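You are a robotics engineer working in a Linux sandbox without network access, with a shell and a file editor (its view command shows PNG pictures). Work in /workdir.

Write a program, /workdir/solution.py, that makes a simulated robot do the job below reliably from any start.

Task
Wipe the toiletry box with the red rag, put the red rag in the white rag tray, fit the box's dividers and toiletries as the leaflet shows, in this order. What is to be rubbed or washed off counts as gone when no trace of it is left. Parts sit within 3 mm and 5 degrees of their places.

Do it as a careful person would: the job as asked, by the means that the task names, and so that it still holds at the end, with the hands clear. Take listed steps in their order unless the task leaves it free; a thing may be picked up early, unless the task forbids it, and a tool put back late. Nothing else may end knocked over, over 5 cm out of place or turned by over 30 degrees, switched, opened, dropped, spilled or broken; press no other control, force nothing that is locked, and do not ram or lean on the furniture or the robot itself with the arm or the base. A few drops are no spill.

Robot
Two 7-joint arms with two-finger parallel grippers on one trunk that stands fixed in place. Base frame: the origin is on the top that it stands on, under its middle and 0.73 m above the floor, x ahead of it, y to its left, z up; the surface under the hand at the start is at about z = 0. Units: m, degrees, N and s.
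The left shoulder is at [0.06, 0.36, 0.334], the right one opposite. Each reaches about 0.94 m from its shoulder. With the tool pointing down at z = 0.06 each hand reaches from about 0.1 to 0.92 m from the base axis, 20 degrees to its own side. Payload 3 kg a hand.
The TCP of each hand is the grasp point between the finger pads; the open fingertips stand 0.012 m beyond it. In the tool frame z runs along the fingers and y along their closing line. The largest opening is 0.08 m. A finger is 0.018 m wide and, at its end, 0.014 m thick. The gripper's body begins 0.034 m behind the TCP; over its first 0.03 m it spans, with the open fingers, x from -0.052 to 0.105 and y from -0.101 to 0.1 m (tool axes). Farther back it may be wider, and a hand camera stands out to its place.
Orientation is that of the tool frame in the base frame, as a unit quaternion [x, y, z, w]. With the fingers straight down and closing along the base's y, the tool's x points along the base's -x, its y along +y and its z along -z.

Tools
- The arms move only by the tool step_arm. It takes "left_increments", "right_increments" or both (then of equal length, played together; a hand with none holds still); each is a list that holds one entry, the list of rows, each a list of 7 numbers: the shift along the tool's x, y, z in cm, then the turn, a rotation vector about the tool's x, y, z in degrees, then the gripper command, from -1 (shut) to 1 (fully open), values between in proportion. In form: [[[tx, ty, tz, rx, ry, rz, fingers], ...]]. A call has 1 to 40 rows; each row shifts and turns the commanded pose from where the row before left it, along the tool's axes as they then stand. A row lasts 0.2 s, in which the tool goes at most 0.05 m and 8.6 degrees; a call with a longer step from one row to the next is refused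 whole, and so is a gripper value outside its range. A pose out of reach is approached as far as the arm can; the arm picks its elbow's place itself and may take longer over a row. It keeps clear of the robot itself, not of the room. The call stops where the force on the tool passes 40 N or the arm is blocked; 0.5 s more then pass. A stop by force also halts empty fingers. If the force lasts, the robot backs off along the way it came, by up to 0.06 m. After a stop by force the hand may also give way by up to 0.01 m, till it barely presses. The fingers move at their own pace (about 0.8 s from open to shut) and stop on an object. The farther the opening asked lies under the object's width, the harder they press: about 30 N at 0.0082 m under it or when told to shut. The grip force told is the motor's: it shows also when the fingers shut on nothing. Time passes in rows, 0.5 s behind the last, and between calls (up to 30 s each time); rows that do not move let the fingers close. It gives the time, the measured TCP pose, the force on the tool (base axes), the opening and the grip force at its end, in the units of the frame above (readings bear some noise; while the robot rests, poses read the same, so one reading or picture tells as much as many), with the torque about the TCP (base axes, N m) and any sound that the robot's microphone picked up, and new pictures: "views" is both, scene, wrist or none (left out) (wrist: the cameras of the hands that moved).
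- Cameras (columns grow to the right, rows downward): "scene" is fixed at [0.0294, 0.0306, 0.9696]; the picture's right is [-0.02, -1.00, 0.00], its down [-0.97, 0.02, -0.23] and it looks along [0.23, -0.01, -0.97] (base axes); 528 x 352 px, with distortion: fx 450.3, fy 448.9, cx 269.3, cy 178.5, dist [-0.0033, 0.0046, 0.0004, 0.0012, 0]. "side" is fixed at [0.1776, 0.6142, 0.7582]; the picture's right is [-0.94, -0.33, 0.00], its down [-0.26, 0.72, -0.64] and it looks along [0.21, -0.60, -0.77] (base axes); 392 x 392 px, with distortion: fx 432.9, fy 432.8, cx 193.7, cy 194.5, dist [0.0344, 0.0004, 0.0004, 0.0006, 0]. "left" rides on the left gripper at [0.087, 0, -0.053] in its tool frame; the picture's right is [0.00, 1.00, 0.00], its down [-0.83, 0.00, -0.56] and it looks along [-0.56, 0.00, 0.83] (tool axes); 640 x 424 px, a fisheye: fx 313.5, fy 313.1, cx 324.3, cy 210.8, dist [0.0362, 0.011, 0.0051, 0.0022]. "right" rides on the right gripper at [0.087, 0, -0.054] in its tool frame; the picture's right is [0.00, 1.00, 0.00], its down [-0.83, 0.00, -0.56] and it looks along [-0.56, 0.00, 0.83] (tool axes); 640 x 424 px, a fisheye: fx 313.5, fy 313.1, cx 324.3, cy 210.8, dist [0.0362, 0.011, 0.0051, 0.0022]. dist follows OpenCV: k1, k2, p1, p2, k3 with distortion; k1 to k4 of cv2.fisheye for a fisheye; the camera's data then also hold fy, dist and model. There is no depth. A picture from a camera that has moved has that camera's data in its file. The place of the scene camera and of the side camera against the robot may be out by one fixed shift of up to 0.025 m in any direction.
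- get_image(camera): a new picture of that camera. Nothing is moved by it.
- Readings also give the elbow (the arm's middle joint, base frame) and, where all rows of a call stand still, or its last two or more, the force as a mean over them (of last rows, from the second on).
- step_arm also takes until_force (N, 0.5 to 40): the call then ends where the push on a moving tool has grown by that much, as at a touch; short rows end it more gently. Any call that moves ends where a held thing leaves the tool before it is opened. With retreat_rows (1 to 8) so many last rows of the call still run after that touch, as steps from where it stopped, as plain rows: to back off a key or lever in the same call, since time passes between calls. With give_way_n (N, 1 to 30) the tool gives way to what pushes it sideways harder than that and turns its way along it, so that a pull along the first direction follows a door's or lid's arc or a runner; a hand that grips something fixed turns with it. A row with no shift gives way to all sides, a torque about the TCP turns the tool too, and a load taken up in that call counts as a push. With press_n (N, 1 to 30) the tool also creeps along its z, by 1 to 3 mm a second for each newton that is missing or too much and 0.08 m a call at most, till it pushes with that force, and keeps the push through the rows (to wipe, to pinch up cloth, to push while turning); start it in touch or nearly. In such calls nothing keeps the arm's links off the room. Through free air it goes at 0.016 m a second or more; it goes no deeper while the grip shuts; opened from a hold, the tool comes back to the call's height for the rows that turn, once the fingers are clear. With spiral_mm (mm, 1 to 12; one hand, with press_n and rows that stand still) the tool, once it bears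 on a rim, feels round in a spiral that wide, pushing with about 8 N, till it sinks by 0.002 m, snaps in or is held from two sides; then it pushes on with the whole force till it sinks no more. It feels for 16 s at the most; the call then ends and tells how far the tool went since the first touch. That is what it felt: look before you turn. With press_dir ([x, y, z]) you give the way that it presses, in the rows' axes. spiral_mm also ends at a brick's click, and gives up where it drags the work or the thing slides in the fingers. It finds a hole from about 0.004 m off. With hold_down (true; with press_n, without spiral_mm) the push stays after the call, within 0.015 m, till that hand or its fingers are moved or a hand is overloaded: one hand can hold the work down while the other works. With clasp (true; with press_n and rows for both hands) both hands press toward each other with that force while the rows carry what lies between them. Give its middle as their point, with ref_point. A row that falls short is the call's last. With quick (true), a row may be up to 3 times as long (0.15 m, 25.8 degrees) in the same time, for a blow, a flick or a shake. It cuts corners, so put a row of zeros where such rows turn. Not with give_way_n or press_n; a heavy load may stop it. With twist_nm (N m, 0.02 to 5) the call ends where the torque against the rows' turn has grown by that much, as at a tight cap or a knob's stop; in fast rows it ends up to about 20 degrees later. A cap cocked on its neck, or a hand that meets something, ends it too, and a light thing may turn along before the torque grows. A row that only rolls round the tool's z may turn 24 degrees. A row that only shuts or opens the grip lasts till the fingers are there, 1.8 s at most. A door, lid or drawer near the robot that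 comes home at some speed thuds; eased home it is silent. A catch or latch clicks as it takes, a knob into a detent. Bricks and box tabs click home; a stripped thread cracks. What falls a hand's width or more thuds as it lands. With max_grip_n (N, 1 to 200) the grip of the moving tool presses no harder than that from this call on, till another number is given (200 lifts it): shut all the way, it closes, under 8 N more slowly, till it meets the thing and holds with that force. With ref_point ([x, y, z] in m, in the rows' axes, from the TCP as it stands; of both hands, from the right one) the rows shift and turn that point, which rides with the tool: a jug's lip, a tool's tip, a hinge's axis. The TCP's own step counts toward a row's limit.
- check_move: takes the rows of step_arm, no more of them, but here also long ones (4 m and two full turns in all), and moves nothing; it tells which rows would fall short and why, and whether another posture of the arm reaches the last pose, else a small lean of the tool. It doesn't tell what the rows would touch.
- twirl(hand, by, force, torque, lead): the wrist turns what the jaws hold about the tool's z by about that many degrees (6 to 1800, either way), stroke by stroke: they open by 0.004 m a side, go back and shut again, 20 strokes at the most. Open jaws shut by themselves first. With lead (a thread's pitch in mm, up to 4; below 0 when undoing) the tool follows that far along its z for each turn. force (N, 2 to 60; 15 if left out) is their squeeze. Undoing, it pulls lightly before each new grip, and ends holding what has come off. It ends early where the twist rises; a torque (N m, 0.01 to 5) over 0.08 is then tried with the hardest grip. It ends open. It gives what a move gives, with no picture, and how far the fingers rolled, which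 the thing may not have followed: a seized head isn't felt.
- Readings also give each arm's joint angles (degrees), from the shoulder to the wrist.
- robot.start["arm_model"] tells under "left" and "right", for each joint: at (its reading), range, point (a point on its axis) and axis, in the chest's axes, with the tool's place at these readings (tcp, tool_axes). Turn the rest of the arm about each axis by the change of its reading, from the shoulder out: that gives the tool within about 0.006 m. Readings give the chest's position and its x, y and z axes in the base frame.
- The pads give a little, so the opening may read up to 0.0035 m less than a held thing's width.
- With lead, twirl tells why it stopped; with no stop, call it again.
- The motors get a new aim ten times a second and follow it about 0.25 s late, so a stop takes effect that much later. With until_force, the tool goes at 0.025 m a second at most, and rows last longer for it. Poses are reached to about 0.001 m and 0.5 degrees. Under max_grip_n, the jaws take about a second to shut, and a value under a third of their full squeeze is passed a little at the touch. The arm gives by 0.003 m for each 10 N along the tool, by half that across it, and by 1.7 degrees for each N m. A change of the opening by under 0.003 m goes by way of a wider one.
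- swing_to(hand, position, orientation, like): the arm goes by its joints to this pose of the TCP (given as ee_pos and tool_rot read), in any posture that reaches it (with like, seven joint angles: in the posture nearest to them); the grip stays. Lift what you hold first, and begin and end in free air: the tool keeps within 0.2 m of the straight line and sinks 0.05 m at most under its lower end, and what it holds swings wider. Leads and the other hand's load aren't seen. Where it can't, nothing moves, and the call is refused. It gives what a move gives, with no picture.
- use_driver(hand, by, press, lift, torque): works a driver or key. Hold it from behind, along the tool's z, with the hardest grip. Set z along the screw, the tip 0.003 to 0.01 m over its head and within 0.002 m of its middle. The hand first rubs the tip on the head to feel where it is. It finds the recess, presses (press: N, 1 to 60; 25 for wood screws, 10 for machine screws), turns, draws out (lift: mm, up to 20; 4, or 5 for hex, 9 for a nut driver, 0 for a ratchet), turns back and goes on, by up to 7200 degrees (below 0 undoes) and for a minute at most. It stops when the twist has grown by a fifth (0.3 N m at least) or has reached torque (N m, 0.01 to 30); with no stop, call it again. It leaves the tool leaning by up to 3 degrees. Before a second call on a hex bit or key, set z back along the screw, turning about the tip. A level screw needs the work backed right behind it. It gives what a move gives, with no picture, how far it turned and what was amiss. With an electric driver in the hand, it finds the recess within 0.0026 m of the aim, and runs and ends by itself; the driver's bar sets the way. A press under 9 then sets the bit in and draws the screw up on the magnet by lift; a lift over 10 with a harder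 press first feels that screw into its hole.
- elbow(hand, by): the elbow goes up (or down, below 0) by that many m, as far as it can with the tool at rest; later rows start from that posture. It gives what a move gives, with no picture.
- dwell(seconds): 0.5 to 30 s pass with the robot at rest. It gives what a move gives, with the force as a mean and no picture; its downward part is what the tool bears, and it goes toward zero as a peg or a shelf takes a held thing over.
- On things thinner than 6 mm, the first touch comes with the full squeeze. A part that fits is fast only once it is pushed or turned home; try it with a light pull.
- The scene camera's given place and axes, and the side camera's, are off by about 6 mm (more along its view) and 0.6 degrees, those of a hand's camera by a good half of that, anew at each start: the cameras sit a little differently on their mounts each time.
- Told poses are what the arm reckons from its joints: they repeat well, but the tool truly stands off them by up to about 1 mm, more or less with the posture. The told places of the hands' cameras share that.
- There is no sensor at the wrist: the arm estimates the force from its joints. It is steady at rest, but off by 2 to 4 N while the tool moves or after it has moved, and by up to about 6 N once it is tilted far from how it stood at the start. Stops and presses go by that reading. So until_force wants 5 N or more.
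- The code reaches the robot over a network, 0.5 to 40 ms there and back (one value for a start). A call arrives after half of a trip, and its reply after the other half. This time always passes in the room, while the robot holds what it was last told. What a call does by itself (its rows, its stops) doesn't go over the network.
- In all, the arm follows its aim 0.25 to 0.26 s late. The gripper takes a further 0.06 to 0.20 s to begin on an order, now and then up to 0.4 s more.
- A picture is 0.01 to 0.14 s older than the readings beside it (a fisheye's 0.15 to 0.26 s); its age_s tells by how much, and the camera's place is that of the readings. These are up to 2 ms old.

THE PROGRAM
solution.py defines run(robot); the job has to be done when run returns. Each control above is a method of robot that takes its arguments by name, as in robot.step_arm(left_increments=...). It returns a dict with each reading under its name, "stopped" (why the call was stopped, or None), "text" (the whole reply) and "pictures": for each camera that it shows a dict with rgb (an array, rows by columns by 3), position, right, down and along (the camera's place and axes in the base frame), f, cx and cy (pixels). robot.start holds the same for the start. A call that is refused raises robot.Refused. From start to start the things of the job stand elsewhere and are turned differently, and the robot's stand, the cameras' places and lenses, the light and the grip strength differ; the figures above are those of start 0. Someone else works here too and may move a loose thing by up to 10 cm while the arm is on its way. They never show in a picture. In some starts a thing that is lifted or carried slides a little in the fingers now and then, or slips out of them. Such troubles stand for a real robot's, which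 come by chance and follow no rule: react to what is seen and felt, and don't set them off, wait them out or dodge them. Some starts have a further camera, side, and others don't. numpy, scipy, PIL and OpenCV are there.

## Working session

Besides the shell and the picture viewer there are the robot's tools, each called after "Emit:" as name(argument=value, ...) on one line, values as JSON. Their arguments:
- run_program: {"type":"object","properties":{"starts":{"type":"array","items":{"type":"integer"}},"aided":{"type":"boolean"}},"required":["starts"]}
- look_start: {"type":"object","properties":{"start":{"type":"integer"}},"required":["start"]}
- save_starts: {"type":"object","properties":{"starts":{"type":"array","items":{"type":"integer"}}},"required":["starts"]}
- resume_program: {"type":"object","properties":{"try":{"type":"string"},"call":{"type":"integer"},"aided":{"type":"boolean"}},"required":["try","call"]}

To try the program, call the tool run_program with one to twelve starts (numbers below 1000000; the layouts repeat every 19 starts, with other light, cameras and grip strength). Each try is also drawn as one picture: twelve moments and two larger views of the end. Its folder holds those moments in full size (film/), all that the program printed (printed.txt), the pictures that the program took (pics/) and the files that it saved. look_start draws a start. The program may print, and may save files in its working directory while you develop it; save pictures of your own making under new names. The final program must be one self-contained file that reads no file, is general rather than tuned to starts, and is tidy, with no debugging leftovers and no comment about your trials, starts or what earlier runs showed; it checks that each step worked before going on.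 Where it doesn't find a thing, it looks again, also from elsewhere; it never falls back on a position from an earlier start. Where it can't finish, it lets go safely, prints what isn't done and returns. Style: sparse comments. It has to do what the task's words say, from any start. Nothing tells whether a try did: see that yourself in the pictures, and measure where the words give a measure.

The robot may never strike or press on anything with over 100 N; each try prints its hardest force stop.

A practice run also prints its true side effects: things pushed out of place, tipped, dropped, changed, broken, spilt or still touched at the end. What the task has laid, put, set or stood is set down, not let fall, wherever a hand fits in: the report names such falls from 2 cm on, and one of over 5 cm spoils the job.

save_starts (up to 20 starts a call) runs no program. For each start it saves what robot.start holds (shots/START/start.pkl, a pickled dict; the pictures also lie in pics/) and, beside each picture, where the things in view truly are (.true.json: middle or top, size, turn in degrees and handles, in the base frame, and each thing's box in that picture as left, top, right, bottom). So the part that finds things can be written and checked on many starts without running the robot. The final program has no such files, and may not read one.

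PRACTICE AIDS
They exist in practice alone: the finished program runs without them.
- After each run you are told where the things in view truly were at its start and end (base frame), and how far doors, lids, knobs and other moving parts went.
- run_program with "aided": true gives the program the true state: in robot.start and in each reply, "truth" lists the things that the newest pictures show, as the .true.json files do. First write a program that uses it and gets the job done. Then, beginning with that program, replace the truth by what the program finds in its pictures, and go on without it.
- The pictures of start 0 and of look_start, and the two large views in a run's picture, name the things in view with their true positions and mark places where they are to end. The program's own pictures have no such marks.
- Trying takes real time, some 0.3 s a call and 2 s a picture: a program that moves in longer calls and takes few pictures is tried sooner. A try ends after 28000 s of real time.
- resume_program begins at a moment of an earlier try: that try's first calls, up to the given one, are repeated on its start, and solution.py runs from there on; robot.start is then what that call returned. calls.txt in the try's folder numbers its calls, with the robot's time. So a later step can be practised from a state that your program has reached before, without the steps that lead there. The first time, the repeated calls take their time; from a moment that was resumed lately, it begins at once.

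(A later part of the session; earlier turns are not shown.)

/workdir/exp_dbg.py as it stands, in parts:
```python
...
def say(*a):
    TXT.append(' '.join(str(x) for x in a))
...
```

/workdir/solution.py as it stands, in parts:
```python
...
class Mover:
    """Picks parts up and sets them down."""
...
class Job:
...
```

```bash
cd /workdir && cat src/k_move.py src/l_fit.py
```

```text
def pose_for(arm, position, rotation):
    """The pose that brings the arm's load to that place."""
    return arm.unwound(moved(arm.pose, arm.load.place, (position, rotation)))


def own_pose(arm):
    """The hand's pose in the frame of its load."""
    return moved(arm.pose, arm.load.place, OWN_FRAME)


def holds_well(arm, grip):
    return -0.0045 < arm.width - grip.width < 0.002


Hold = namedtuple('Hold', 'arm grip pose')


class Mover:
    """Picks parts up and sets them down."""
    SPARE, ASTRIDE = 0.018, 0.014

    def __init__(self, watch):
        self.watch, self.scene = watch, watch.scene
        self.hold = self.seat = None
        self.took_upright = False

    def rate(self, arm, part, grips, place, spare, skip, least=0.003):
        """The poses of the grips at a place, in all their turns, and the rating of each."""
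        poses = arm.unwound(moved(part.turned(np.array([g.pose for g in grips])), OWN_FRAME, place))
        ratings = np.full(poses.shape[:2], -1000.0)
        widths = np.array([g.width for g in grips])
        for width in set(widths):
            chosen = (widths == width)[:, None] & (axes(poses)[..., 2, 2] < -0.28)
            openings = [width + spare] if part.upright else [width + spare, width]
            if chosen.any():
                ratings[chosen] = np.min([self.watch.rating(arm, poses[chosen], opening, [part, *skip], least=least)
                                          for opening in openings], 0)
        return poses, ratings

    def plan(self, part, position, yaw, skip=()):
        """The best hold for taking the part to that place, if there is any."""
        best, choice = -500, None
        for arm in self.watch.arms:
            takes, take = self.rate(arm, part, part.grips, part.place, self.SPARE, skip)
            leave = self.rate(arm, part, part.grips, (position + Z * part.drop, turn(yaw)), 0.012, skip, 0.001)[1]
            total = take + (leave.max(1) + [g.merit for g in part.grips])[:, None] + 2 * (arm is self.watch.active)
            i, j = np.unravel_index(total.argmax(), total.shape)
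            if total[i, j] > best:
                best, choice = total[i, j], Hold(arm, part.grips[i], takes[i, j])
        return choice

    def blockers(self, feasible, thing):
        scene = self.scene
        loose = [t for t in (scene.toiletries if thing.upright else scene.parts[::-1])
                 if t not in scene.fitted and t is not thing and t.upright
                 and (thing.upright or np.linalg.norm(t.position - thing.position) < 0.25)]
        counts = (1, 2, 3) if feasible(loose) else ()
        return next((skip for n in counts for skip in combinations(loose, n) if feasible(skip)), ())

    def make_room(self, feasible, thing):
        """Sets aside what is in the way, or else moves the thing itself. Tells whether anything was done."""
        scene = self.scene
        if any(map(self.set_aside, self.blockers(feasible, thing))):
            return True
        if thing is scene.box or thing.in_holder or scene.in_box(thing.world(thing.middle)):
            return False
        if thing.upright and thing in scene.toiletries:
            return self.set_aside(thing)
        plan = partial(self.plan_nudge, thing, feasible)
        nudge = plan(())
        return self.nudge(thing, *nudge) if nudge else any(map(self.set_aside, self.blockers(plan, thing)))

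    def clear_way(self, feasible, thing):
        """Gets a plan for work at the thing, if need be after a closer look or after making room."""
        result, upright = feasible(()), thing.upright
        if not result:
            self.watch.look_around(thing)
        for _ in range(5):
            result = result or feasible(())
            if result:
                return result
            if not self.make_room(feasible, thing) or thing.upright != upright:
                break
        raise Trouble(f'no room for the hand at the {thing.name}')

    def ways_out(self, part, skip):
        """The shifts that a part has room for, the shortest first."""
        points = part.world(part.surface)
        least = min(self.scene.gap(points, [part], table=False).min(), 0.005) - 0.003
        for length, way in product((0.04, 0.08, 0.13, 0.19), ring(1, 12) @ turn(part.bearing).T):
            swept = points + np.arange(0, length + 0.02, 0.01)[:, None, None] * way
            if self.scene.gap(swept, [part, *skip], table=False).min() > least:
                yield length * way

    def touches(self, part, way):
        """Groups of spots for the fingertips, and whether they are behind an end of the part or on top of it."""
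        points, level = part.world(part.surface), turn(part.bearing)
        sense = way @ level @ X
        if isinstance(part, Divider) and not part.upright and part.top > 0.012 and abs(sense) > 0.99:
            end = part.world(line(0 * Z, Z * part.height, 4) - X * sense * part.reach) - 0.018 * way - Z * 0.005
            yield np.vstack([np.maximum(end + level @ Y * y, [-1, -1, 0.002]) for y in (-0.009, 0, 0.009)]), True
        # Pressing on a part that lies on the holder would take the holder along.
        if not self.scene.on_holder(part):
            spots = part.world(part.spine)
            spots[:, 2] = [points[np.linalg.norm((points - spot)[:, :2], axis=1) < 0.018, 2].max() for spot in spots]
            yield spots, False

    def best_nudge(self, part, spots, behind, travel, skip):
        leans = (0, 0), (14, 0), (-14, 0), (28, 0), (-28, 0), (0, 12), (0, -12)
        poses = [pose_at(spot, part.bearing + twist, *lean)
                 for spot, twist, lean in product(spots, range(0, 360, 90 if part.is_round or behind else 30), leans)]
        poses = np.array([shifted(pose, Z * tip_depth(pose)) for pose in poses])
        # A round part rolls away unless it lies between the fingertips or is drawn lengthwise.
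        along = turn(part.bearing) @ X
        if part.is_round and abs(unit(travel) @ along) < 0.99:
            poses = poses[(abs(axes(poses)[:, :, 1] @ along) < 0.5) & (poses[:, 5] == 0)]
        costs = 0.1 * abs(poses[:, 4:]).sum(1) + 100 * np.linalg.norm(poses[:, :3] - spots.mean(0), axis=1)
        best, nudge = -500, None
        for arm in self.watch.arms:
            starts, ratings = arm.unwound(poses), np.full(len(poses), 100.0)
            for share in np.linspace(0, 1, 6):
                if (free := ratings > 0).any():
                    ratings[free] = np.minimum(ratings[free], self.watch.rating(
                        arm, shifted(starts[free], share * travel), self.ASTRIDE * part.is_round,
                        skip if behind and not share else [part, *skip], least=0.002 if behind else 0.005))
            if (ratings - costs).max() > best:
                best, nudge = (ratings - costs).max(), (arm, starts[(ratings - costs).argmax()], travel, behind)
        return nudge

    def plan_nudge(self, part, feasible, skip):
        """A way to slide the part with the fingertips to where the work is feasible."""
        for shift in self.ways_out(part, skip):
            nudges = (self.best_nudge(part, spots, behind, shift + 0.007 * behind * unit(shift), skip)
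                      for spots, behind in self.touches(part, unit(shift)))
            if nudge := next(filter(None, nudges), None):
                before, part.position = part.place, part.position + shift
                if nudge[-1] and not self.scene.on_holder(part):
                    part.lie_flat()
                helps, (part.position, part.rotation) = feasible(skip), before
                if helps:
                    return nudge

    def nudge(self, part, arm, pose, travel, behind):
        watch, arm.opening = self.watch, self.ASTRIDE * part.is_round
        if watch.reaches(arm, pose, 0.06):
            arm.refused.append(pose)
            part.put(part.world(part.middle) * [1, 1, 0] + travel)
            watch.dropped = part
            if watch.lower(arm, shifted(pose, Z * 0.006), 8) < 0.003:
                touched = watch.run(arm, shifted(pose, -Z * 0.009 * (not behind)), step=0.002, until_force=5)
                if behind or touched:
                    press = {} if behind else {'press_n': 5, 'press_dir': arm.downward}
                    watch.run(arm, shifted(arm.pose, travel), step=0.004, until_force=14, **press)
            watch.back_off()
            watch.find_dropped()
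        return True

    def free_spots(self, thing):
        scene = self.scene
        spots = Grid([0.16, -0.3], [0.48, 0.4], 0.02).points.reshape(-1, 3)
        room = np.minimum(scene.gap(spots + Z * 0.03, [thing]), distance(spots, scene.rag.prisms()))
        slack = distance(spots, [prism(scene.box.position, scene.box.yaw, Box.L + 0.04, Box.W + 0.01, 1)], 1) - 0.06
        for other in scene.solids(thing, scene.box, scene.tray, *scene.fitted):
            apart = 0.15 if isinstance(other, Divider) or not other.upright else 0.1
            slack = np.minimum(slack, np.linalg.norm(spots - other.world(other.middle) * [1, 1, 0], axis=1) - apart)
        for arm in self.watch.arms:
            slack = np.minimum(slack, np.linalg.norm(spots[:, :2] - arm.shoulder[:2], axis=1) - 0.3)
        away = np.linalg.norm(spots - thing.position, axis=1)
        usable = (room > thing.width / 2 + 0.014) & (slack > -0.04) & (away > 0.04)
        return spots[usable][np.argsort((away - 10 * np.minimum(slack, 0.01))[usable])]

    def set_aside(self, thing):
        for spot in self.free_spots(thing)[:40:4]:
            if self.plan(thing, spot, thing.yaw):
                arm = self.pick(thing, lambda skip: self.plan(thing, spot, thing.yaw, skip))
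                if isinstance(thing, Divider):
                    self.put_away(arm)
                else:
                    self.set_down(arm, pose_for(arm, *self.carry(arm, spot, thing.yaw, 0.04)))
                return True
        return False

    def pick(self, part, plan):
        """Takes up a part with a hold that the plan gives, after a last look from close by."""
        self.watch.untwist()
        seen_by, upright = None, part.upright
        for _ in range(10):
            if part.upright != upright:
                raise Trouble(f'the {part.name} is not as it was')
            hold, before = self.clear_way(plan, part), part.place
            if seen_by is not hold.arm:
                self.watch.find(hold.arm, part, hold.pose[3])
                seen_by = hold.arm
            elif self.hover(part, hold):
                if not upright or self.scene.confirm(part, [self.watch.snap(hold.arm)]):
                    self.grasp(part, hold._replace(pose=hold.arm.unwound(moved(hold.pose, before, part.place))))
                    self.watch.run(hold.arm, shifted(hold.arm.pose, Z * 0.025), step=0.008)
                    return hold.arm
                seen_by = None
        raise Trouble(f'the hand does not get to the {part.name}')

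    def hover(self, part, hold):
        hold.arm.opening = hold.grip.width + self.SPARE
        return self.watch.reaches(hold.arm, hold.pose, max(part.top - hold.pose[2], 0) + 0.03)

    def grasp(self, part, hold):
        watch, (arm, grip, pose) = self.watch, hold
        watch.run(arm, shifted(pose, Z * 0.03), step=0.02)
        if not part.upright:
            arm.refused.append(pose)
        if not watch.run(arm, pose, until_force=12):
            arm.settle(pose, 0.0006 if part.upright else 0.002)
        elif arm.position[2] > pose[2] + 0.003:
            raise Trouble(f'the hand met something at the {part.name}')
        arm.set_fingers(0)
        if not holds_well(arm, grip):
            raise Trouble(f'the fingers did not get the {part.name}')
        across = arm.rotation[:, 1]
        touched = part.world([0, 0, part.middle[2] if grip.width == part.height else part.local(arm.position)[2]])
        if grip.width == part.width and part.upright and not part.is_round:
            part.put(part.position, part.yaw + wrap(heading(across) - 90 - part.yaw, part.symmetry))
        part.position = part.position - across * (across @ (touched - arm.position))
        arm.load, self.hold, self.took_upright = part, hold, part.upright
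        part.in_holder, part.foot = False, 0.0
        self.scene.fitted.pop(part, None)
        if isinstance(part, Divider) and part.upright:
            shot = watch.snap(arm)
            centre_camera(part, shot)
            self.seat = Seat(part, shot)

    def carry(self, arm, position, yaw, above):
        """Brings the load above its place, and gives the way that it is to be turned there."""
        part = arm.load
        rotations = [turn(yaw + k) for k in range(0, 360, part.symmetry)]
        poses = np.array([pose_for(arm, position + Z * part.drop, rotation) for rotation in rotations])
        ratings = self.watch.rating(arm, poses, arm.width + 0.014, [part], least=-0.002)
        ratings -= 0.02 * abs(poses[:, 3] - arm.angles[0])
        for k in np.argsort(-ratings)[:6]:
            if ratings[k] > -500 and self.watch.reaches(arm, poses[k], above):
                return position, rotations[k]
        self.put_away(arm)
        raise Trouble(f'no way to carry the {part.name} with this hold')

    def set_down(self, arm, pose, doubt=0.0):
        """Lowers a toiletry until it stands, and lets it go."""
        watch, part = self.watch, arm.load
        level = (part.position + pose[:3] - arm.position)[2]
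        if arm.position[2] > pose[2] + 0.008 and watch.lower(arm, shifted(pose, Z * 0.005), 8) > 0.03:
            raise Trouble(f'the {part.name} met something on its way down')
        if arm.position[2] < pose[2] + 0.0065:
            arm.settle(shifted(pose, Z * 0.004), 0.0005)
            watch.run(arm, shifted(pose, -Z * (0.003 + doubt)), step=0.002, until_force=6)
        part.put([*(part.position + pose[:3] - arm.position)[:2], level], part.yaw)
        self.let_go(arm)

    def let_go(self, arm):
        part, arm.load = arm.load, None
        arm.set_fingers(arm.width + 0.014)
        self.watch.run(arm, at_height(arm.pose, part.top + 0.03), step=0.02)

    def room_on_table(self, arm, attitude, *later):
        """Poses that rest the load on the table in that attitude and leave room for later grips, the best first."""
        scene, part = self.scene, arm.load
        spots = Grid([0.14, -0.4], [0.55, 0.45], 0.02).points.reshape(-1, 3)
        fallen = [p for other in scene.solids(part) if not other.upright for p in other.prisms()]
        from_other = np.linalg.norm((spots - self.watch.other(arm).shoulder)[:, :2], axis=1)
        shut_in = (arm.sign * spots[:, 1] < -0.14) & bool(self.watch.pointing)
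        spots = spots[(distance(spots, fallen, 0.2) > 0.13) & (from_other > 0.3) & ~shut_in]
        body = part.surface @ attitude.T
        low, high = body.min(0), body.max(0)
        outline = shell([low[0] - 0.012, low[1], 0.005], [high[0] + 0.012, high[1], 0.005], 0.02)
        hands, poses, merits = np.array([own_pose(arm), *later]), [], []
        for rotation in turn(np.arange(0, 360, 15)):
            points = spots[:, None] + outline @ rotation.T
            room = np.minimum(scene.gap(points, [part], table=False), distance(points, scene.rag.prisms())).min(1)
            placed = moved(hands, OWN_FRAME, (-Z * low[2], rotation @ attitude))
            poses += [shifted(placed, spot) for spot in spots[room > 0.015]]
            merits += list((300 * room - 25 * np.linalg.norm(spots - part.position, axis=1))[room > 0.015])
        if not poses:
            return []
        poses = arm.unwound(poses)
        ratings = merits + np.min([self.watch.rating(arm, p, part.width + 0.02, [part], least=0.004)
                                   for p in poses.swapaxes(0, 1)], 0)
        return poses[[k for k in np.argsort(-ratings)[:60:6] if ratings[k] > -500], 0]

    def over_table(self, arm, attitude=np.eye(3), *later):
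        self.watch.back_off()
        for pose in self.room_on_table(arm, attitude, *later):
            if self.watch.reaches(arm, pose, 0.08):
                return pose
        raise Trouble(f'no room to put the {arm.load.name} down')

    def lay_down(self, arm, attitude, *later):
        part, pose = arm.load, self.over_table(arm, attitude, *later)
        self.watch.lower(arm, shifted(pose, Z * 0.006), 8)
        self.watch.run(arm, shifted(pose, -Z * 0.005), step=0.002, until_force=6)
        part.position = part.position - Z * part.world(part.surface)[:, 2].min()
        self.let_go(arm)

    def put_away(self, arm):
        """Stands the load on the table. A divider that hangs askew is levelled there in a loose grip."""
        watch, part, pose = self.watch, arm.load, self.over_table(arm)
        if not isinstance(part, Divider):
            return self.set_down(arm, pose, 0.004)
        spot = (part.position + pose[:3] - arm.position) * [1, 1, 0]
        watch.lower(arm, shifted(pose, Z * 0.004), 6)
        arm.move(at_height(pose, 0.022), step=0.003, until_force=14, max_grip_n=6)
        arm.rest(1, max_grip_n=200)
        part.put(spot, part.yaw)
        self.let_go(arm)


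class Fitting:
    # From the leaflet: each part's place and turn in the box's frame.
    SLOTS = [([Box.SLOT_X, 0, Box.FLOOR], 90), ([-Box.SLOT_X, 0, Box.FLOOR], 90), ([0, 0, Box.FLOOR], 0)]
    CELLS = [([0, -0.033, Box.FLOOR], 0), ([0.0702, 0.033, Box.FLOOR], 0), ([-0.0702, 0.033, Box.FLOOR], 0)]

    def __init__(self, watch, mover):
        self.watch, self.mover, self.scene = watch, mover, watch.scene
        self.places = dict(zip(self.scene.parts, self.SLOTS + self.CELLS))

    def target(self, part):
        position, yaw = self.places[part]
        return self.scene.box.world(position), self.scene.box.yaw + yaw

    def place(self, part):
        """The part's place, turned the way nearest to how the part stands."""
        box, (position, yaw) = self.scene.box, self.places[part]
        now = part.yaw - box.yaw
        return box.world(position), box.rotation @ turn(now + wrap(yaw - now, part.symmetry) * (not part.is_round))

    def sight(self, arm, error):
        """Measures the box from close by, and checks that a held divider has kept its seat."""
        part, shot = arm.load, self.watch.snap(arm)
        if isinstance(part, Divider) and not self.mover.seat.update(shot):
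            part.slides += 1
            self.mover.put_away(arm)
            raise Trouble(f'the {part.name} slid in the fingers')
        return self.scene.confirm(self.scene.box, [shot], 0.5, error)

    def bring(self, arm):
        """Takes the load to just above its place."""
        watch, part, box = self.watch, arm.load, self.scene.box
        # The load may hide too much of the box. It is enough then that a look from above found it unmoved.
        unmoved = False
        for _ in range(5):
            self.mover.carry(arm, *self.target(part), 0.15 - part.drop)
            if self.sight(arm, 0.006) or unmoved:
                aside = -0.003 * box.rotation[:, 1] * isinstance(part, Divider)
                if watch.lower(arm, shifted(pose_for(arm, *self.place(part)), Z * 0.085 + aside)) > 0.004:
                    self.mover.put_away(arm)
                    raise Trouble(f'the {part.name} does not get down to the box')
                if self.sight(arm, 0.0015) or unmoved:
                    return
            before = box.position
            watch.find(arm, box)
            unmoved = np.linalg.norm(box.position - before) < 0.003
        raise Trouble('the box is not where it was')

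    def feel_in(self, arm, sweep):
        """Sweeps the lower end of the tilted divider into its slot, and then the other end.

        The sweeps go by position: a steady push on one end would turn the divider in the fingers.
        """
        watch, part = self.watch, arm.load
        position, rotation = self.place(part)
        # At the tall wall there is no room for a lower end, which leans outward.
        upper_end = self.scene.box.rotation[:, 1] if part.is_short else arm.position - part.position
        sign = -np.sign(rotation[:, 0] @ upper_end) or 1

        def pose(*millimetres):
            along, first_up, second_up, first_aside, second_aside = np.array([*millimetres, 0, 0][:5]) / 1000
            slope = sign * np.array([first_aside - second_aside, second_up - first_up]) / (2 * part.reach)
            shift = [sign * along, (first_aside + second_aside) / 2, Box.RIM - Box.FLOOR + (first_up + second_up) / 2]
            return pose_for(arm, position + rotation @ shift, rotation @ Rotation.from_euler('zy', slope).as_matrix())

        def search(start, end, shares):
            wave = sweep * np.sin(np.arange(1, 37) * np.pi / 6) * np.minimum(1, np.arange(35, -1, -1) / 8)
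            watch.run(arm, *[pose(*p, *np.multiply(shares, w)) for p, w in zip(np.linspace(start, end, 36), wave)])

        watch.run(arm, pose(2 * part.is_short, 6, 14), step=0.01)
        watch.run(arm, pose(-1.5, 3, 11), step=0.002)
        search([-1.5, 2, 10], [-1.5, -4.5, 4], [1, 0])
        along = -1 if part.is_short else 1.2
        if not part.is_short:
            search([-1.5, -4.5, 4], [along, -5.5, 3], [0.7, 0])
        search([along, -5.5, 2], [1.5 * along, -7, -5], [0, 1])
        watch.run(arm, pose(along, -11, -11), step=0.002, until_force=10)
        self.sight(arm, 0.0015)
        return pose(along, *[1000 * (part.drop - part.height)] * 2)

    def slide_down(self, arm, goal):
        """Slides the divider down its slots, and rocks it where it sticks."""
        for _ in range(3):
            if self.watch.lower(arm, goal, 12) < 0.008:
                return True
            self.sight(arm, 0.0015)
            k = np.arange(1, 25)[:, None]
            waves = np.sin(k * [0.55, 1.15, 0, 0, 0.8, 0]) * np.minimum(1, (24 - k) / 4)
            heights = arm.position[2] - np.minimum(0.0004 * k, 0.0025)
            self.watch.run(arm, *at_height(goal + waves * [0.0012, 0.0012, 0, 0, 1.2, 0], heights), until_force=20)
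        return False

    def push_home(self, arm, part):
        """Presses on the divider with the shut fingers, and tells how far it then stands above the rim."""
        flush = pose_at(self.target(part)[0] + Z * (part.height + tip_depth(arm.pose)), *arm.angles)
        arm.set_fingers(0)
        self.watch.run(arm, shifted(flush, Z * (0.012 + part.drop)), step=0.01)
        for force in (10, 20):
            self.watch.run(arm, shifted(flush, -Z * 0.008), step=0.002, until_force=force)
            proud = arm.position[2] - flush[2]
            if proud < 0.0015:
                break
        self.watch.run(arm, shifted(flush, Z * 0.035), step=0.02)
        return proud

    def insert(self, arm):
        part = arm.load
        self.bring(arm)
        part.tries += 1
        if not self.slide_down(arm, self.feel_in(arm, min(1.5 + part.tries, 4.5))):
            self.mover.put_away(arm)
            raise Trouble(f'the {part.name} did not go into its slots')
        part.put(self.target(part)[0] + Z * part.drop, part.yaw)
        hold = self.mover.hold._replace(pose=arm.pose)
        self.mover.let_go(arm)
        proud = self.push_home(arm, part)
        position, part.rotation = self.place(part)
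        part.position = position + Z * max(proud, 0)
        if abs(proud) < 0.003:
            return self.note_fitted(part)
        hold = hold._replace(pose=shifted(hold.pose, Z * max(proud - part.drop, 0)))
        if 0 < proud < 0.03 and self.mover.hover(part, hold):
            self.mover.grasp(part, hold)
        else:
            self.watch.dropped = part
        raise Trouble(f'the {part.name} is not home')

    def note_fitted(self, part):
        box = self.scene.box
        self.scene.fitted[part] = box.local(part.position), box.rotation.T @ part.rotation

    def error(self, part):
        """How far a part is off its place, as a share of what is allowed."""
        position, rotation = self.place(part)
        turned = abs(wrap(part.yaw - heading(rotation[:, 0])))
        return max(np.linalg.norm((part.position - position)[:2]) / 0.003, turned / 5)

    def inspect(self, arm, part):
        """Measures a toiletry against the box, both in the same picture."""
        scene, yaw = self.scene, arm.angles[0]
        for turned in (0, 90, -90):
            shot = self.watch.view(arm, part.position, yaw + turned)
            if not scene.locate(scene.box, [shot], 0.15):
                self.watch.search(scene.box)
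            elif scene.locate(part, [shot], 0.03):
                break
        else:
            self.watch.find(arm, part)
        if self.error(part) > 5 or not part.upright:
            scene.fitted.pop(part, None)
            raise Trouble(f'the {part.name} does not stand in its cell')
        self.note_fitted(part)

    def adjust(self, part, hold=None):
        """Shifts a toiletry by what it is off, where possible with the very hold that set it down."""
        watch, mover = self.watch, self.mover
        for tries in range(6):
            self.inspect(hold.arm if hold else watch.active or watch.left, part)
            if self.error(part) < 0.5 + 0.07 * tries:
                return
            if not hold or np.linalg.norm((hold.pose[:3] - part.position)[:2]) > 0.01:
                hold = mover.clear_way(lambda skip: mover.plan(part, *self.target(part), skip), part)
            position, rotation = self.place(part)
            goal = hold.arm.unwound(moved(hold.pose, part.place, (np.r_[position[:2], part.position[2]], rotation)))
            if not (mover.hover(part, hold) and self.scene.confirm(part, [watch.snap(hold.arm)])):
                hold = None
                continue
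            mover.grasp(part, hold)
            watch.run(hold.arm, shifted(hold.pose, Z * 0.004), shifted(goal, Z * 0.004), step=0.002)
            mover.set_down(hold.arm, goal)
            self.note_fitted(part)
            hold = hold._replace(pose=goal)
        raise Trouble(f'the {part.name} is not quite in its place')

    def fit(self, part):
        if part in self.scene.fitted:
            return self.adjust(part)
        arm = self.watch.holder()
        if arm and arm.load is not part:
            self.mover.put_away(arm)
        arm = self.watch.holder() or self.mover.pick(part, lambda skip: self.mover.plan(part, *self.target(part), skip))
        if isinstance(part, Divider):
            return self.insert(arm)
        self.bring(arm)
        pose = pose_for(arm, *self.place(part))
        self.mover.set_down(arm, pose)
        self.note_fitted(part)
        self.adjust(part, self.mover.hold._replace(pose=pose))
```

```bash
cd /workdir && cp solution.py solution_clean_039.py && cat > exp_state.py <<'EOF'

class _P(pickle.Pickler):
    robot=None
    def persistent_id(self,o):
        if o is _P.robot: return 'robot'
        if isinstance(o,type) and globals().get(o.__name__) is o and o.__module__==Job.__module__: return 'cls:'+o.__name__
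_NO=[0]; ABORT=2
_clear=Mover.clear_way
def clear_way(self,feasible,thing):
    try: return _clear(self,feasible,thing)
    except Trouble as t:
        if 'no room for the hand' in str(t):
            _P.robot=self.watch.robot
            try:
                with open('state%d.pkl'%_NO[0],'wb') as f: _P(f).dump((self,thing))
            except Exception: say(traceback.format_exc())
            _NO[0]+=1
            if _NO[0]>=ABORT: raise SystemError('abort')
        raise
Mover.clear_way=clear_way
EOF
cat src/*.py exp_dbg.py exp_state.py > solution.py && python -c "import solution" && cat off.py && cat src/c_space.py
```

```text
# offline: scene from the logs, planner checks
import os,sys; os.system('cat src/*.py > t_sol.py')
from data import *
import t_sol as S, time
from t_sol import *
np.set_printoptions(suppress=True,linewidth=220,precision=3)
class FR:
    class Refused(Exception): pass
    def __init__(s,k): s.start=pickle.load(open(f'shots/{k}/start.pkl','rb'))
def build(s,log):
    w=Watch(FR(s)); sh,arms=shots(log,S); sc=w.scene
    use=[sh[k] for k in 's0 s1 s2 box0 box1 lbox0 lbox1'.split()]
    for x in use: sc.clutter.carve(x)
    sc.box.put(*candidates(sc.box,use[:3],True,count=1)[0][1:]); calibrate(sc.box,use)
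    ok=[sc.locate(t,use) for t in (sc.box,sc.tray,sc.rag,sc.long,*sc.shorts,*sc.toiletries)]
    return w,ok
def cmap(sc):
    h=(sc.clutter.shape()*np.arange(1,30)).max(2).astype(float)
    im=cv2.applyColorMap(np.uint8(h*8.5),cv2.COLORMAP_JET); im[h==0]=0
    im=cv2.resize(im,None,fx=3,fy=3,interpolation=cv2.INTER_NEAREST)
    for t in sc.solids():
        for p in t.world(t.surface):
            i,j=((p[:2]-[-.1,-.75])/.01*3+1).astype(int); im[i,j]=255
    for p in sc.rag.cells[::5]:
        i,j=((p[:2]-[-.1,-.75])/.01*3+1).astype(int); im[i,j]=(255,0,255)
    return im[::-1,::-1]
if __name__=='__main__':
    from dbg import sheet
    ims=[];W={}
    for s,log in logs():
        t=time.time(); w,ok=build(s,log); print(s,all(ok) or ok,round(time.time()-t,1)); ims.append(cmap(w.scene)); W[s]=w.scene
    pickle.dump(W,open('v/scenes.pkl','wb')); sheet(ims,3)


def shell(low, high, pitch):
    """Points on the faces of a block."""
    lines = [np.linspace(a, b, int(np.ceil((b - a) / pitch)) + 1) for a, b in zip(low, high)]
    grid = np.stack(np.meshgrid(*lines), -1).reshape(-1, len(low))
    return grid[(np.isclose(grid, low) | np.isclose(grid, high)).any(1)]


def tube(radius, low, high, pitch):
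    around = np.linspace(0, 2 * np.pi, int(2 * np.pi * radius / pitch) + 1, endpoint=False)
    a, z = np.meshgrid(around, np.linspace(low, high, int((high - low) / pitch) + 2))
    return np.stack([radius * np.cos(a), radius * np.sin(a), z], -1).reshape(-1, 3)


HAND_PARTS = [
    shell([-0.022, -0.104, -0.06], [0.022, 0.104, -0.035], 0.015),
    shell([-0.031, -0.104, -0.11], [0.031, 0.104, -0.06], 0.025),
    shell([-0.053, -0.019, -0.083], [-0.029, 0.019, -0.046], 0.015),
    shell([0.075, -0.018, -0.09], [0.113, 0.018, -0.049], 0.015),
    shell([0.03, -0.015, -0.097], [0.075, 0.015, -0.066], 0.016),
    shell([-0.03, -0.095, -0.155], [0.03, 0.095, -0.13], 0.04),
    tube(0.05, -0.16, -0.11, 0.03),
    tube(0.065, -0.3, -0.19, 0.045),
]
HAND_BODY = np.vstack(HAND_PARTS)


def finger_points(opening):
    w = opening / 2
    finger = np.vstack([shell([-0.009, w, -0.008], [0.009, w + 0.014, 0.012], 0.007),
                        shell([-0.01, w + 0.004, -0.022], [0.01, w + 0.021, -0.009], 0.01),
                        shell([-0.011, w + 0.004, -0.035], [0.011, w + 0.026, -0.023], 0.012)])
    return np.vstack([finger, finger * [1, -1, 1]])


def tip_depth(pose):
    return -(finger_points(0) @ axes(pose)[2]).min()


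def carried(poses, points):
    poses = np.atleast_2d(poses)
    return poses[:, None, :3] + points @ axes(poses).transpose(0, 2, 1)


def solid_gap(points, parts):
    """How far at least each point is from the blocks that bound the parts."""
    return np.min([np.maximum(part.min(0) - points, points - part.max(0)).max(-1) for part in parts], 0)


def hand_gap(pose, opening, other_pose, other_opening):
    """How near a hand comes to the other one, as that draws back along its fingers."""
    way = np.array([backed(other_pose, by) for by in (0, 0.02, 0.045, 0.08)])
    points = carried(way, np.vstack([HAND_BODY, finger_points(other_opening)]))
    return solid_gap((points - pose[:3]) @ axes(pose), [*HAND_PARTS, *np.split(finger_points(opening), 2)]).min()


def prism(centre, yaw, half_x, half_y, top, radius=0.0):
    return centre[0], centre[1], yaw, half_x, half_y, top, radius


def bounding_prism(points):
    centre, (a, b), yaw = cv2.minAreaRect(np.float32(points[:, :2]))
    return prism(centre, yaw, a / 2, b / 2, points[:, 2].max())


def distance(points, prisms, most=0.04):
    """Signed distance from each point to the nearest of some upright prisms, up to a limit."""
    flat = points.reshape(-1, 3)
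    best = np.full(len(flat), float(most))
    for x, y, yaw, half_x, half_y, top, radius in prisms:
        bound = abs(turn(yaw)[:2, :2]) @ [half_x, half_y] + radius + most
        near = np.flatnonzero((flat[:, 2] < top + most) & (abs(flat[:, 0] - x) < bound[0])
                              & (abs(flat[:, 1] - y) < bound[1]))
        local = abs((flat[near, :2] - [x, y]) @ turn(yaw)[:2, :2])
        a, b, up = local[:, 0] - half_x, local[:, 1] - half_y, flat[near, 2] - top
        side = np.hypot(np.maximum(a, 0), np.maximum(b, 0)) + np.minimum(np.maximum(a, b), 0) - radius
        gap = np.hypot(np.maximum(side, 0), np.maximum(up, 0)) + np.minimum(np.maximum(side, up), 0)
        best[near] = np.minimum(best[near], gap)
    return best.reshape(points.shape[:-1])


# The wall behind the table, the trunk and the feet of the arms.
FIXTURES = [prism([1.178, 0], 0, 0.5, 2, 2), prism([0, 0], 0, 0, 0, 0.035, 0.053),
            prism([-0.01, 0], 0, 0.075, 0.031, 0.098), prism([-0.018, 0], 0, 0, 0, 2, 0.018),
            *(prism([0.02, y], 0, 0.04, 0, top, radius) for y in (-0.36, 0.36)
              for top, radius in ((0.1, 0.076), (0.42, 0.066))),
            *(prism([0, y], 0, 0.09, 0.097, 0.03) for y in (-0.36, 0.36))]
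```

Emit:
run_program(starts=[140,144], aided=false)

```text
start 140: the program ran to its end; ended at 912 s after 536 calls; force stops 0; side effects: none; picture: runs/041_start140/film.png
truly, at the start (base frame, m): red rag middle [0.305, 0.262, 0.016], its own corners [[0.238, 0.319, 0.001], [0.245, 0.27, 0.001], [0.369, 0.182, 0.001], [0.37, 0.32, 0.001]], 43% lying open; toiletry box middle [0.239, 0.001, 0.04], turned -179.0 degrees; white rag tray top [0.442, 0.251, 0.004], turned -91.0 degrees; short divider middle [0.249, -0.129, 0.03], turned 5.0 degrees; short divider middle [0.252, -0.169, 0.03], turned 5.0 degrees; long divider middle [0.255, -0.209, 0.03], turned 5.0 degrees; toner bottle middle [0.272, -0.287, 0.069], turned 159.0 degrees; lotion bottle middle [0.418, -0.213, 0.055], turned 14.0 degrees; balm pot middle [0.437, -0.104, 0.034], turned 68.0 degrees; ring peg middle [0.435, -0.37, 0.028], turned -90.0 degrees; ring peg middle [0.435, -0.41, 0.028], turned -90.0 degrees; toiletry leaflet middle [0.629, 0.03, 0.133], turned -90.0 degrees; tall side middle [0.29, -0.38, 0.081], turned 0.0 degrees; ring peg middle [0.435, -0.45, 0.028], turned -90.0 degrees; tall side middle [0.29, -0.42, 0.081], turned 0.0 degrees; white rag tray middle [0.442, 0.251, 0.013], turned -91.0 degrees
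truly, at the end (base frame, m): red rag middle [0.437, 0.241, 0.021], its own corners [[0.386, 0.214, 0.005], [0.493, 0.207, 0.005], [0.468, 0.277, 0.005], [0.39, 0.262, 0.005]], 30% lying open; toiletry box middle [0.239, -0.002, 0.04], turned -179.0 degrees; white rag tray top [0.442, 0.251, 0.004], turned -91.0 degrees; short divider middle [0.274, -0.001, 0.028], turned -89.0 degrees; short divider middle [0.205, -0.003, 0.028], turned 91.0 degrees; long divider middle [0.239, -0.002, 0.028], turned -179.0 degrees; toner bottle middle [0.31, -0.033, 0.075], turned 92.0 degrees; lotion bottle middle [0.169, -0.036, 0.061], turned 84.0 degrees; balm pot middle [0.239, 0.031, 0.04], turned 68.0 degrees; low wall middle [0.29, -0.58, 0.049], turned 0.0 degrees; low wall middle [0.29, -0.54, 0.049], turned 0.0 degrees; upper divider middle [0.29, -0.46, 0.068], turned 0.0 degrees; low wall middle [0.29, -0.5, 0.049], turned 0.0 degrees; tall side middle [0.29, -0.42, 0.081], turned 0.0 degrees; drawer knob middle [0.435, -0.563, 0.028], turned 90.0 degrees; drawer knob middle [0.435, -0.61, 0.028], turned 90.0 degrees
Trying again: the long divider slipped out
Trying again: the balm pot slipped out
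Trying again: the balm pot slipped out
Trying again: the toner bottle slipped out
Trying again: the toner bottle slipped out
clock 905, 83 pictures

start 144: the program ran to its end; ended at 498 s after 271 calls; force stops 0; side effects: none; picture: runs/041_start144/film.png
truly, at the start (base frame, m): red rag middle [0.305, 0.262, 0.017], its own corners [[0.24, 0.318, 0.001], [0.245, 0.27, 0.001], [0.365, 0.178, 0.001], [0.358, 0.334, 0.016]], 43% lying open; toiletry box middle [0.319, 0.033, 0.04], turned -82.0 degrees; white rag tray top [0.435, 0.265, 0.004], turned -90.0 degrees; short divider middle [0.29, -0.147, 0.03], turned -9.0 degrees; short divider middle [0.284, -0.187, 0.03], turned -9.0 degrees; long divider middle [0.277, -0.226, 0.03], turned -9.0 degrees; toner bottle middle [0.357, -0.315, 0.069], turned -44.0 degrees; lotion bottle middle [0.11, -0.234, 0.055], turned -32.0 degrees; balm pot middle [0.447, -0.221, 0.034], turned 109.0 degrees; ring peg middle [0.435, -0.37, 0.028], turned -90.0 degrees; ring peg middle [0.435, -0.41, 0.028], turned -90.0 degrees; ring peg middle [0.435, -0.45, 0.028], turned -90.0 degrees; tall side middle [0.29, -0.38, 0.081], turned 0.0 degrees; white rag tray middle [0.435, 0.265, 0.013], turned -90.0 degrees; tall side middle [0.29, -0.42, 0.081], turned 0.0 degrees; wedge key middle [0.436, -0.486, 0.024], turned 0.0 degrees
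truly, at the end (base frame, m): red rag middle [0.438, 0.282, 0.022], its own corners [[0.426, 0.278, 0.007], [0.398, 0.314, 0.005], [0.432, 0.236, 0.005], [0.474, 0.258, 0.005]], 25% lying open; toiletry box middle [0.321, 0.033, 0.04], turned -81.0 degrees; white rag tray top [0.435, 0.265, 0.004], turned -90.0 degrees; short divider middle [0.326, -0.001, 0.028], turned -171.0 degrees; short divider middle [0.315, 0.067, 0.028], turned 9.0 degrees; long divider middle [0.321, 0.033, 0.028], turned 99.0 degrees; toner bottle middle [0.343, 0.108, 0.075], turned -81.0 degrees; lotion bottle middle [0.365, -0.031, 0.061], turned -98.0 degrees; balm pot middle [0.288, 0.029, 0.04], turned 106.0 degrees; low wall middle [0.29, -0.58, 0.049], turned 0.0 degrees; low wall middle [0.29, -0.54, 0.049], turned 0.0 degrees; upper divider middle [0.29, -0.46, 0.068], turned 0.0 degrees; low wall middle [0.29, -0.5, 0.049], turned 0.0 degrees; tall side middle [0.29, -0.42, 0.081], turned 0.0 degrees; drawer knob middle [0.435, -0.563, 0.028], turned 90.0 degrees; drawer knob middle [0.435, -0.61, 0.028], turned 90.0 degrees
clock 494, 48 pictures
```

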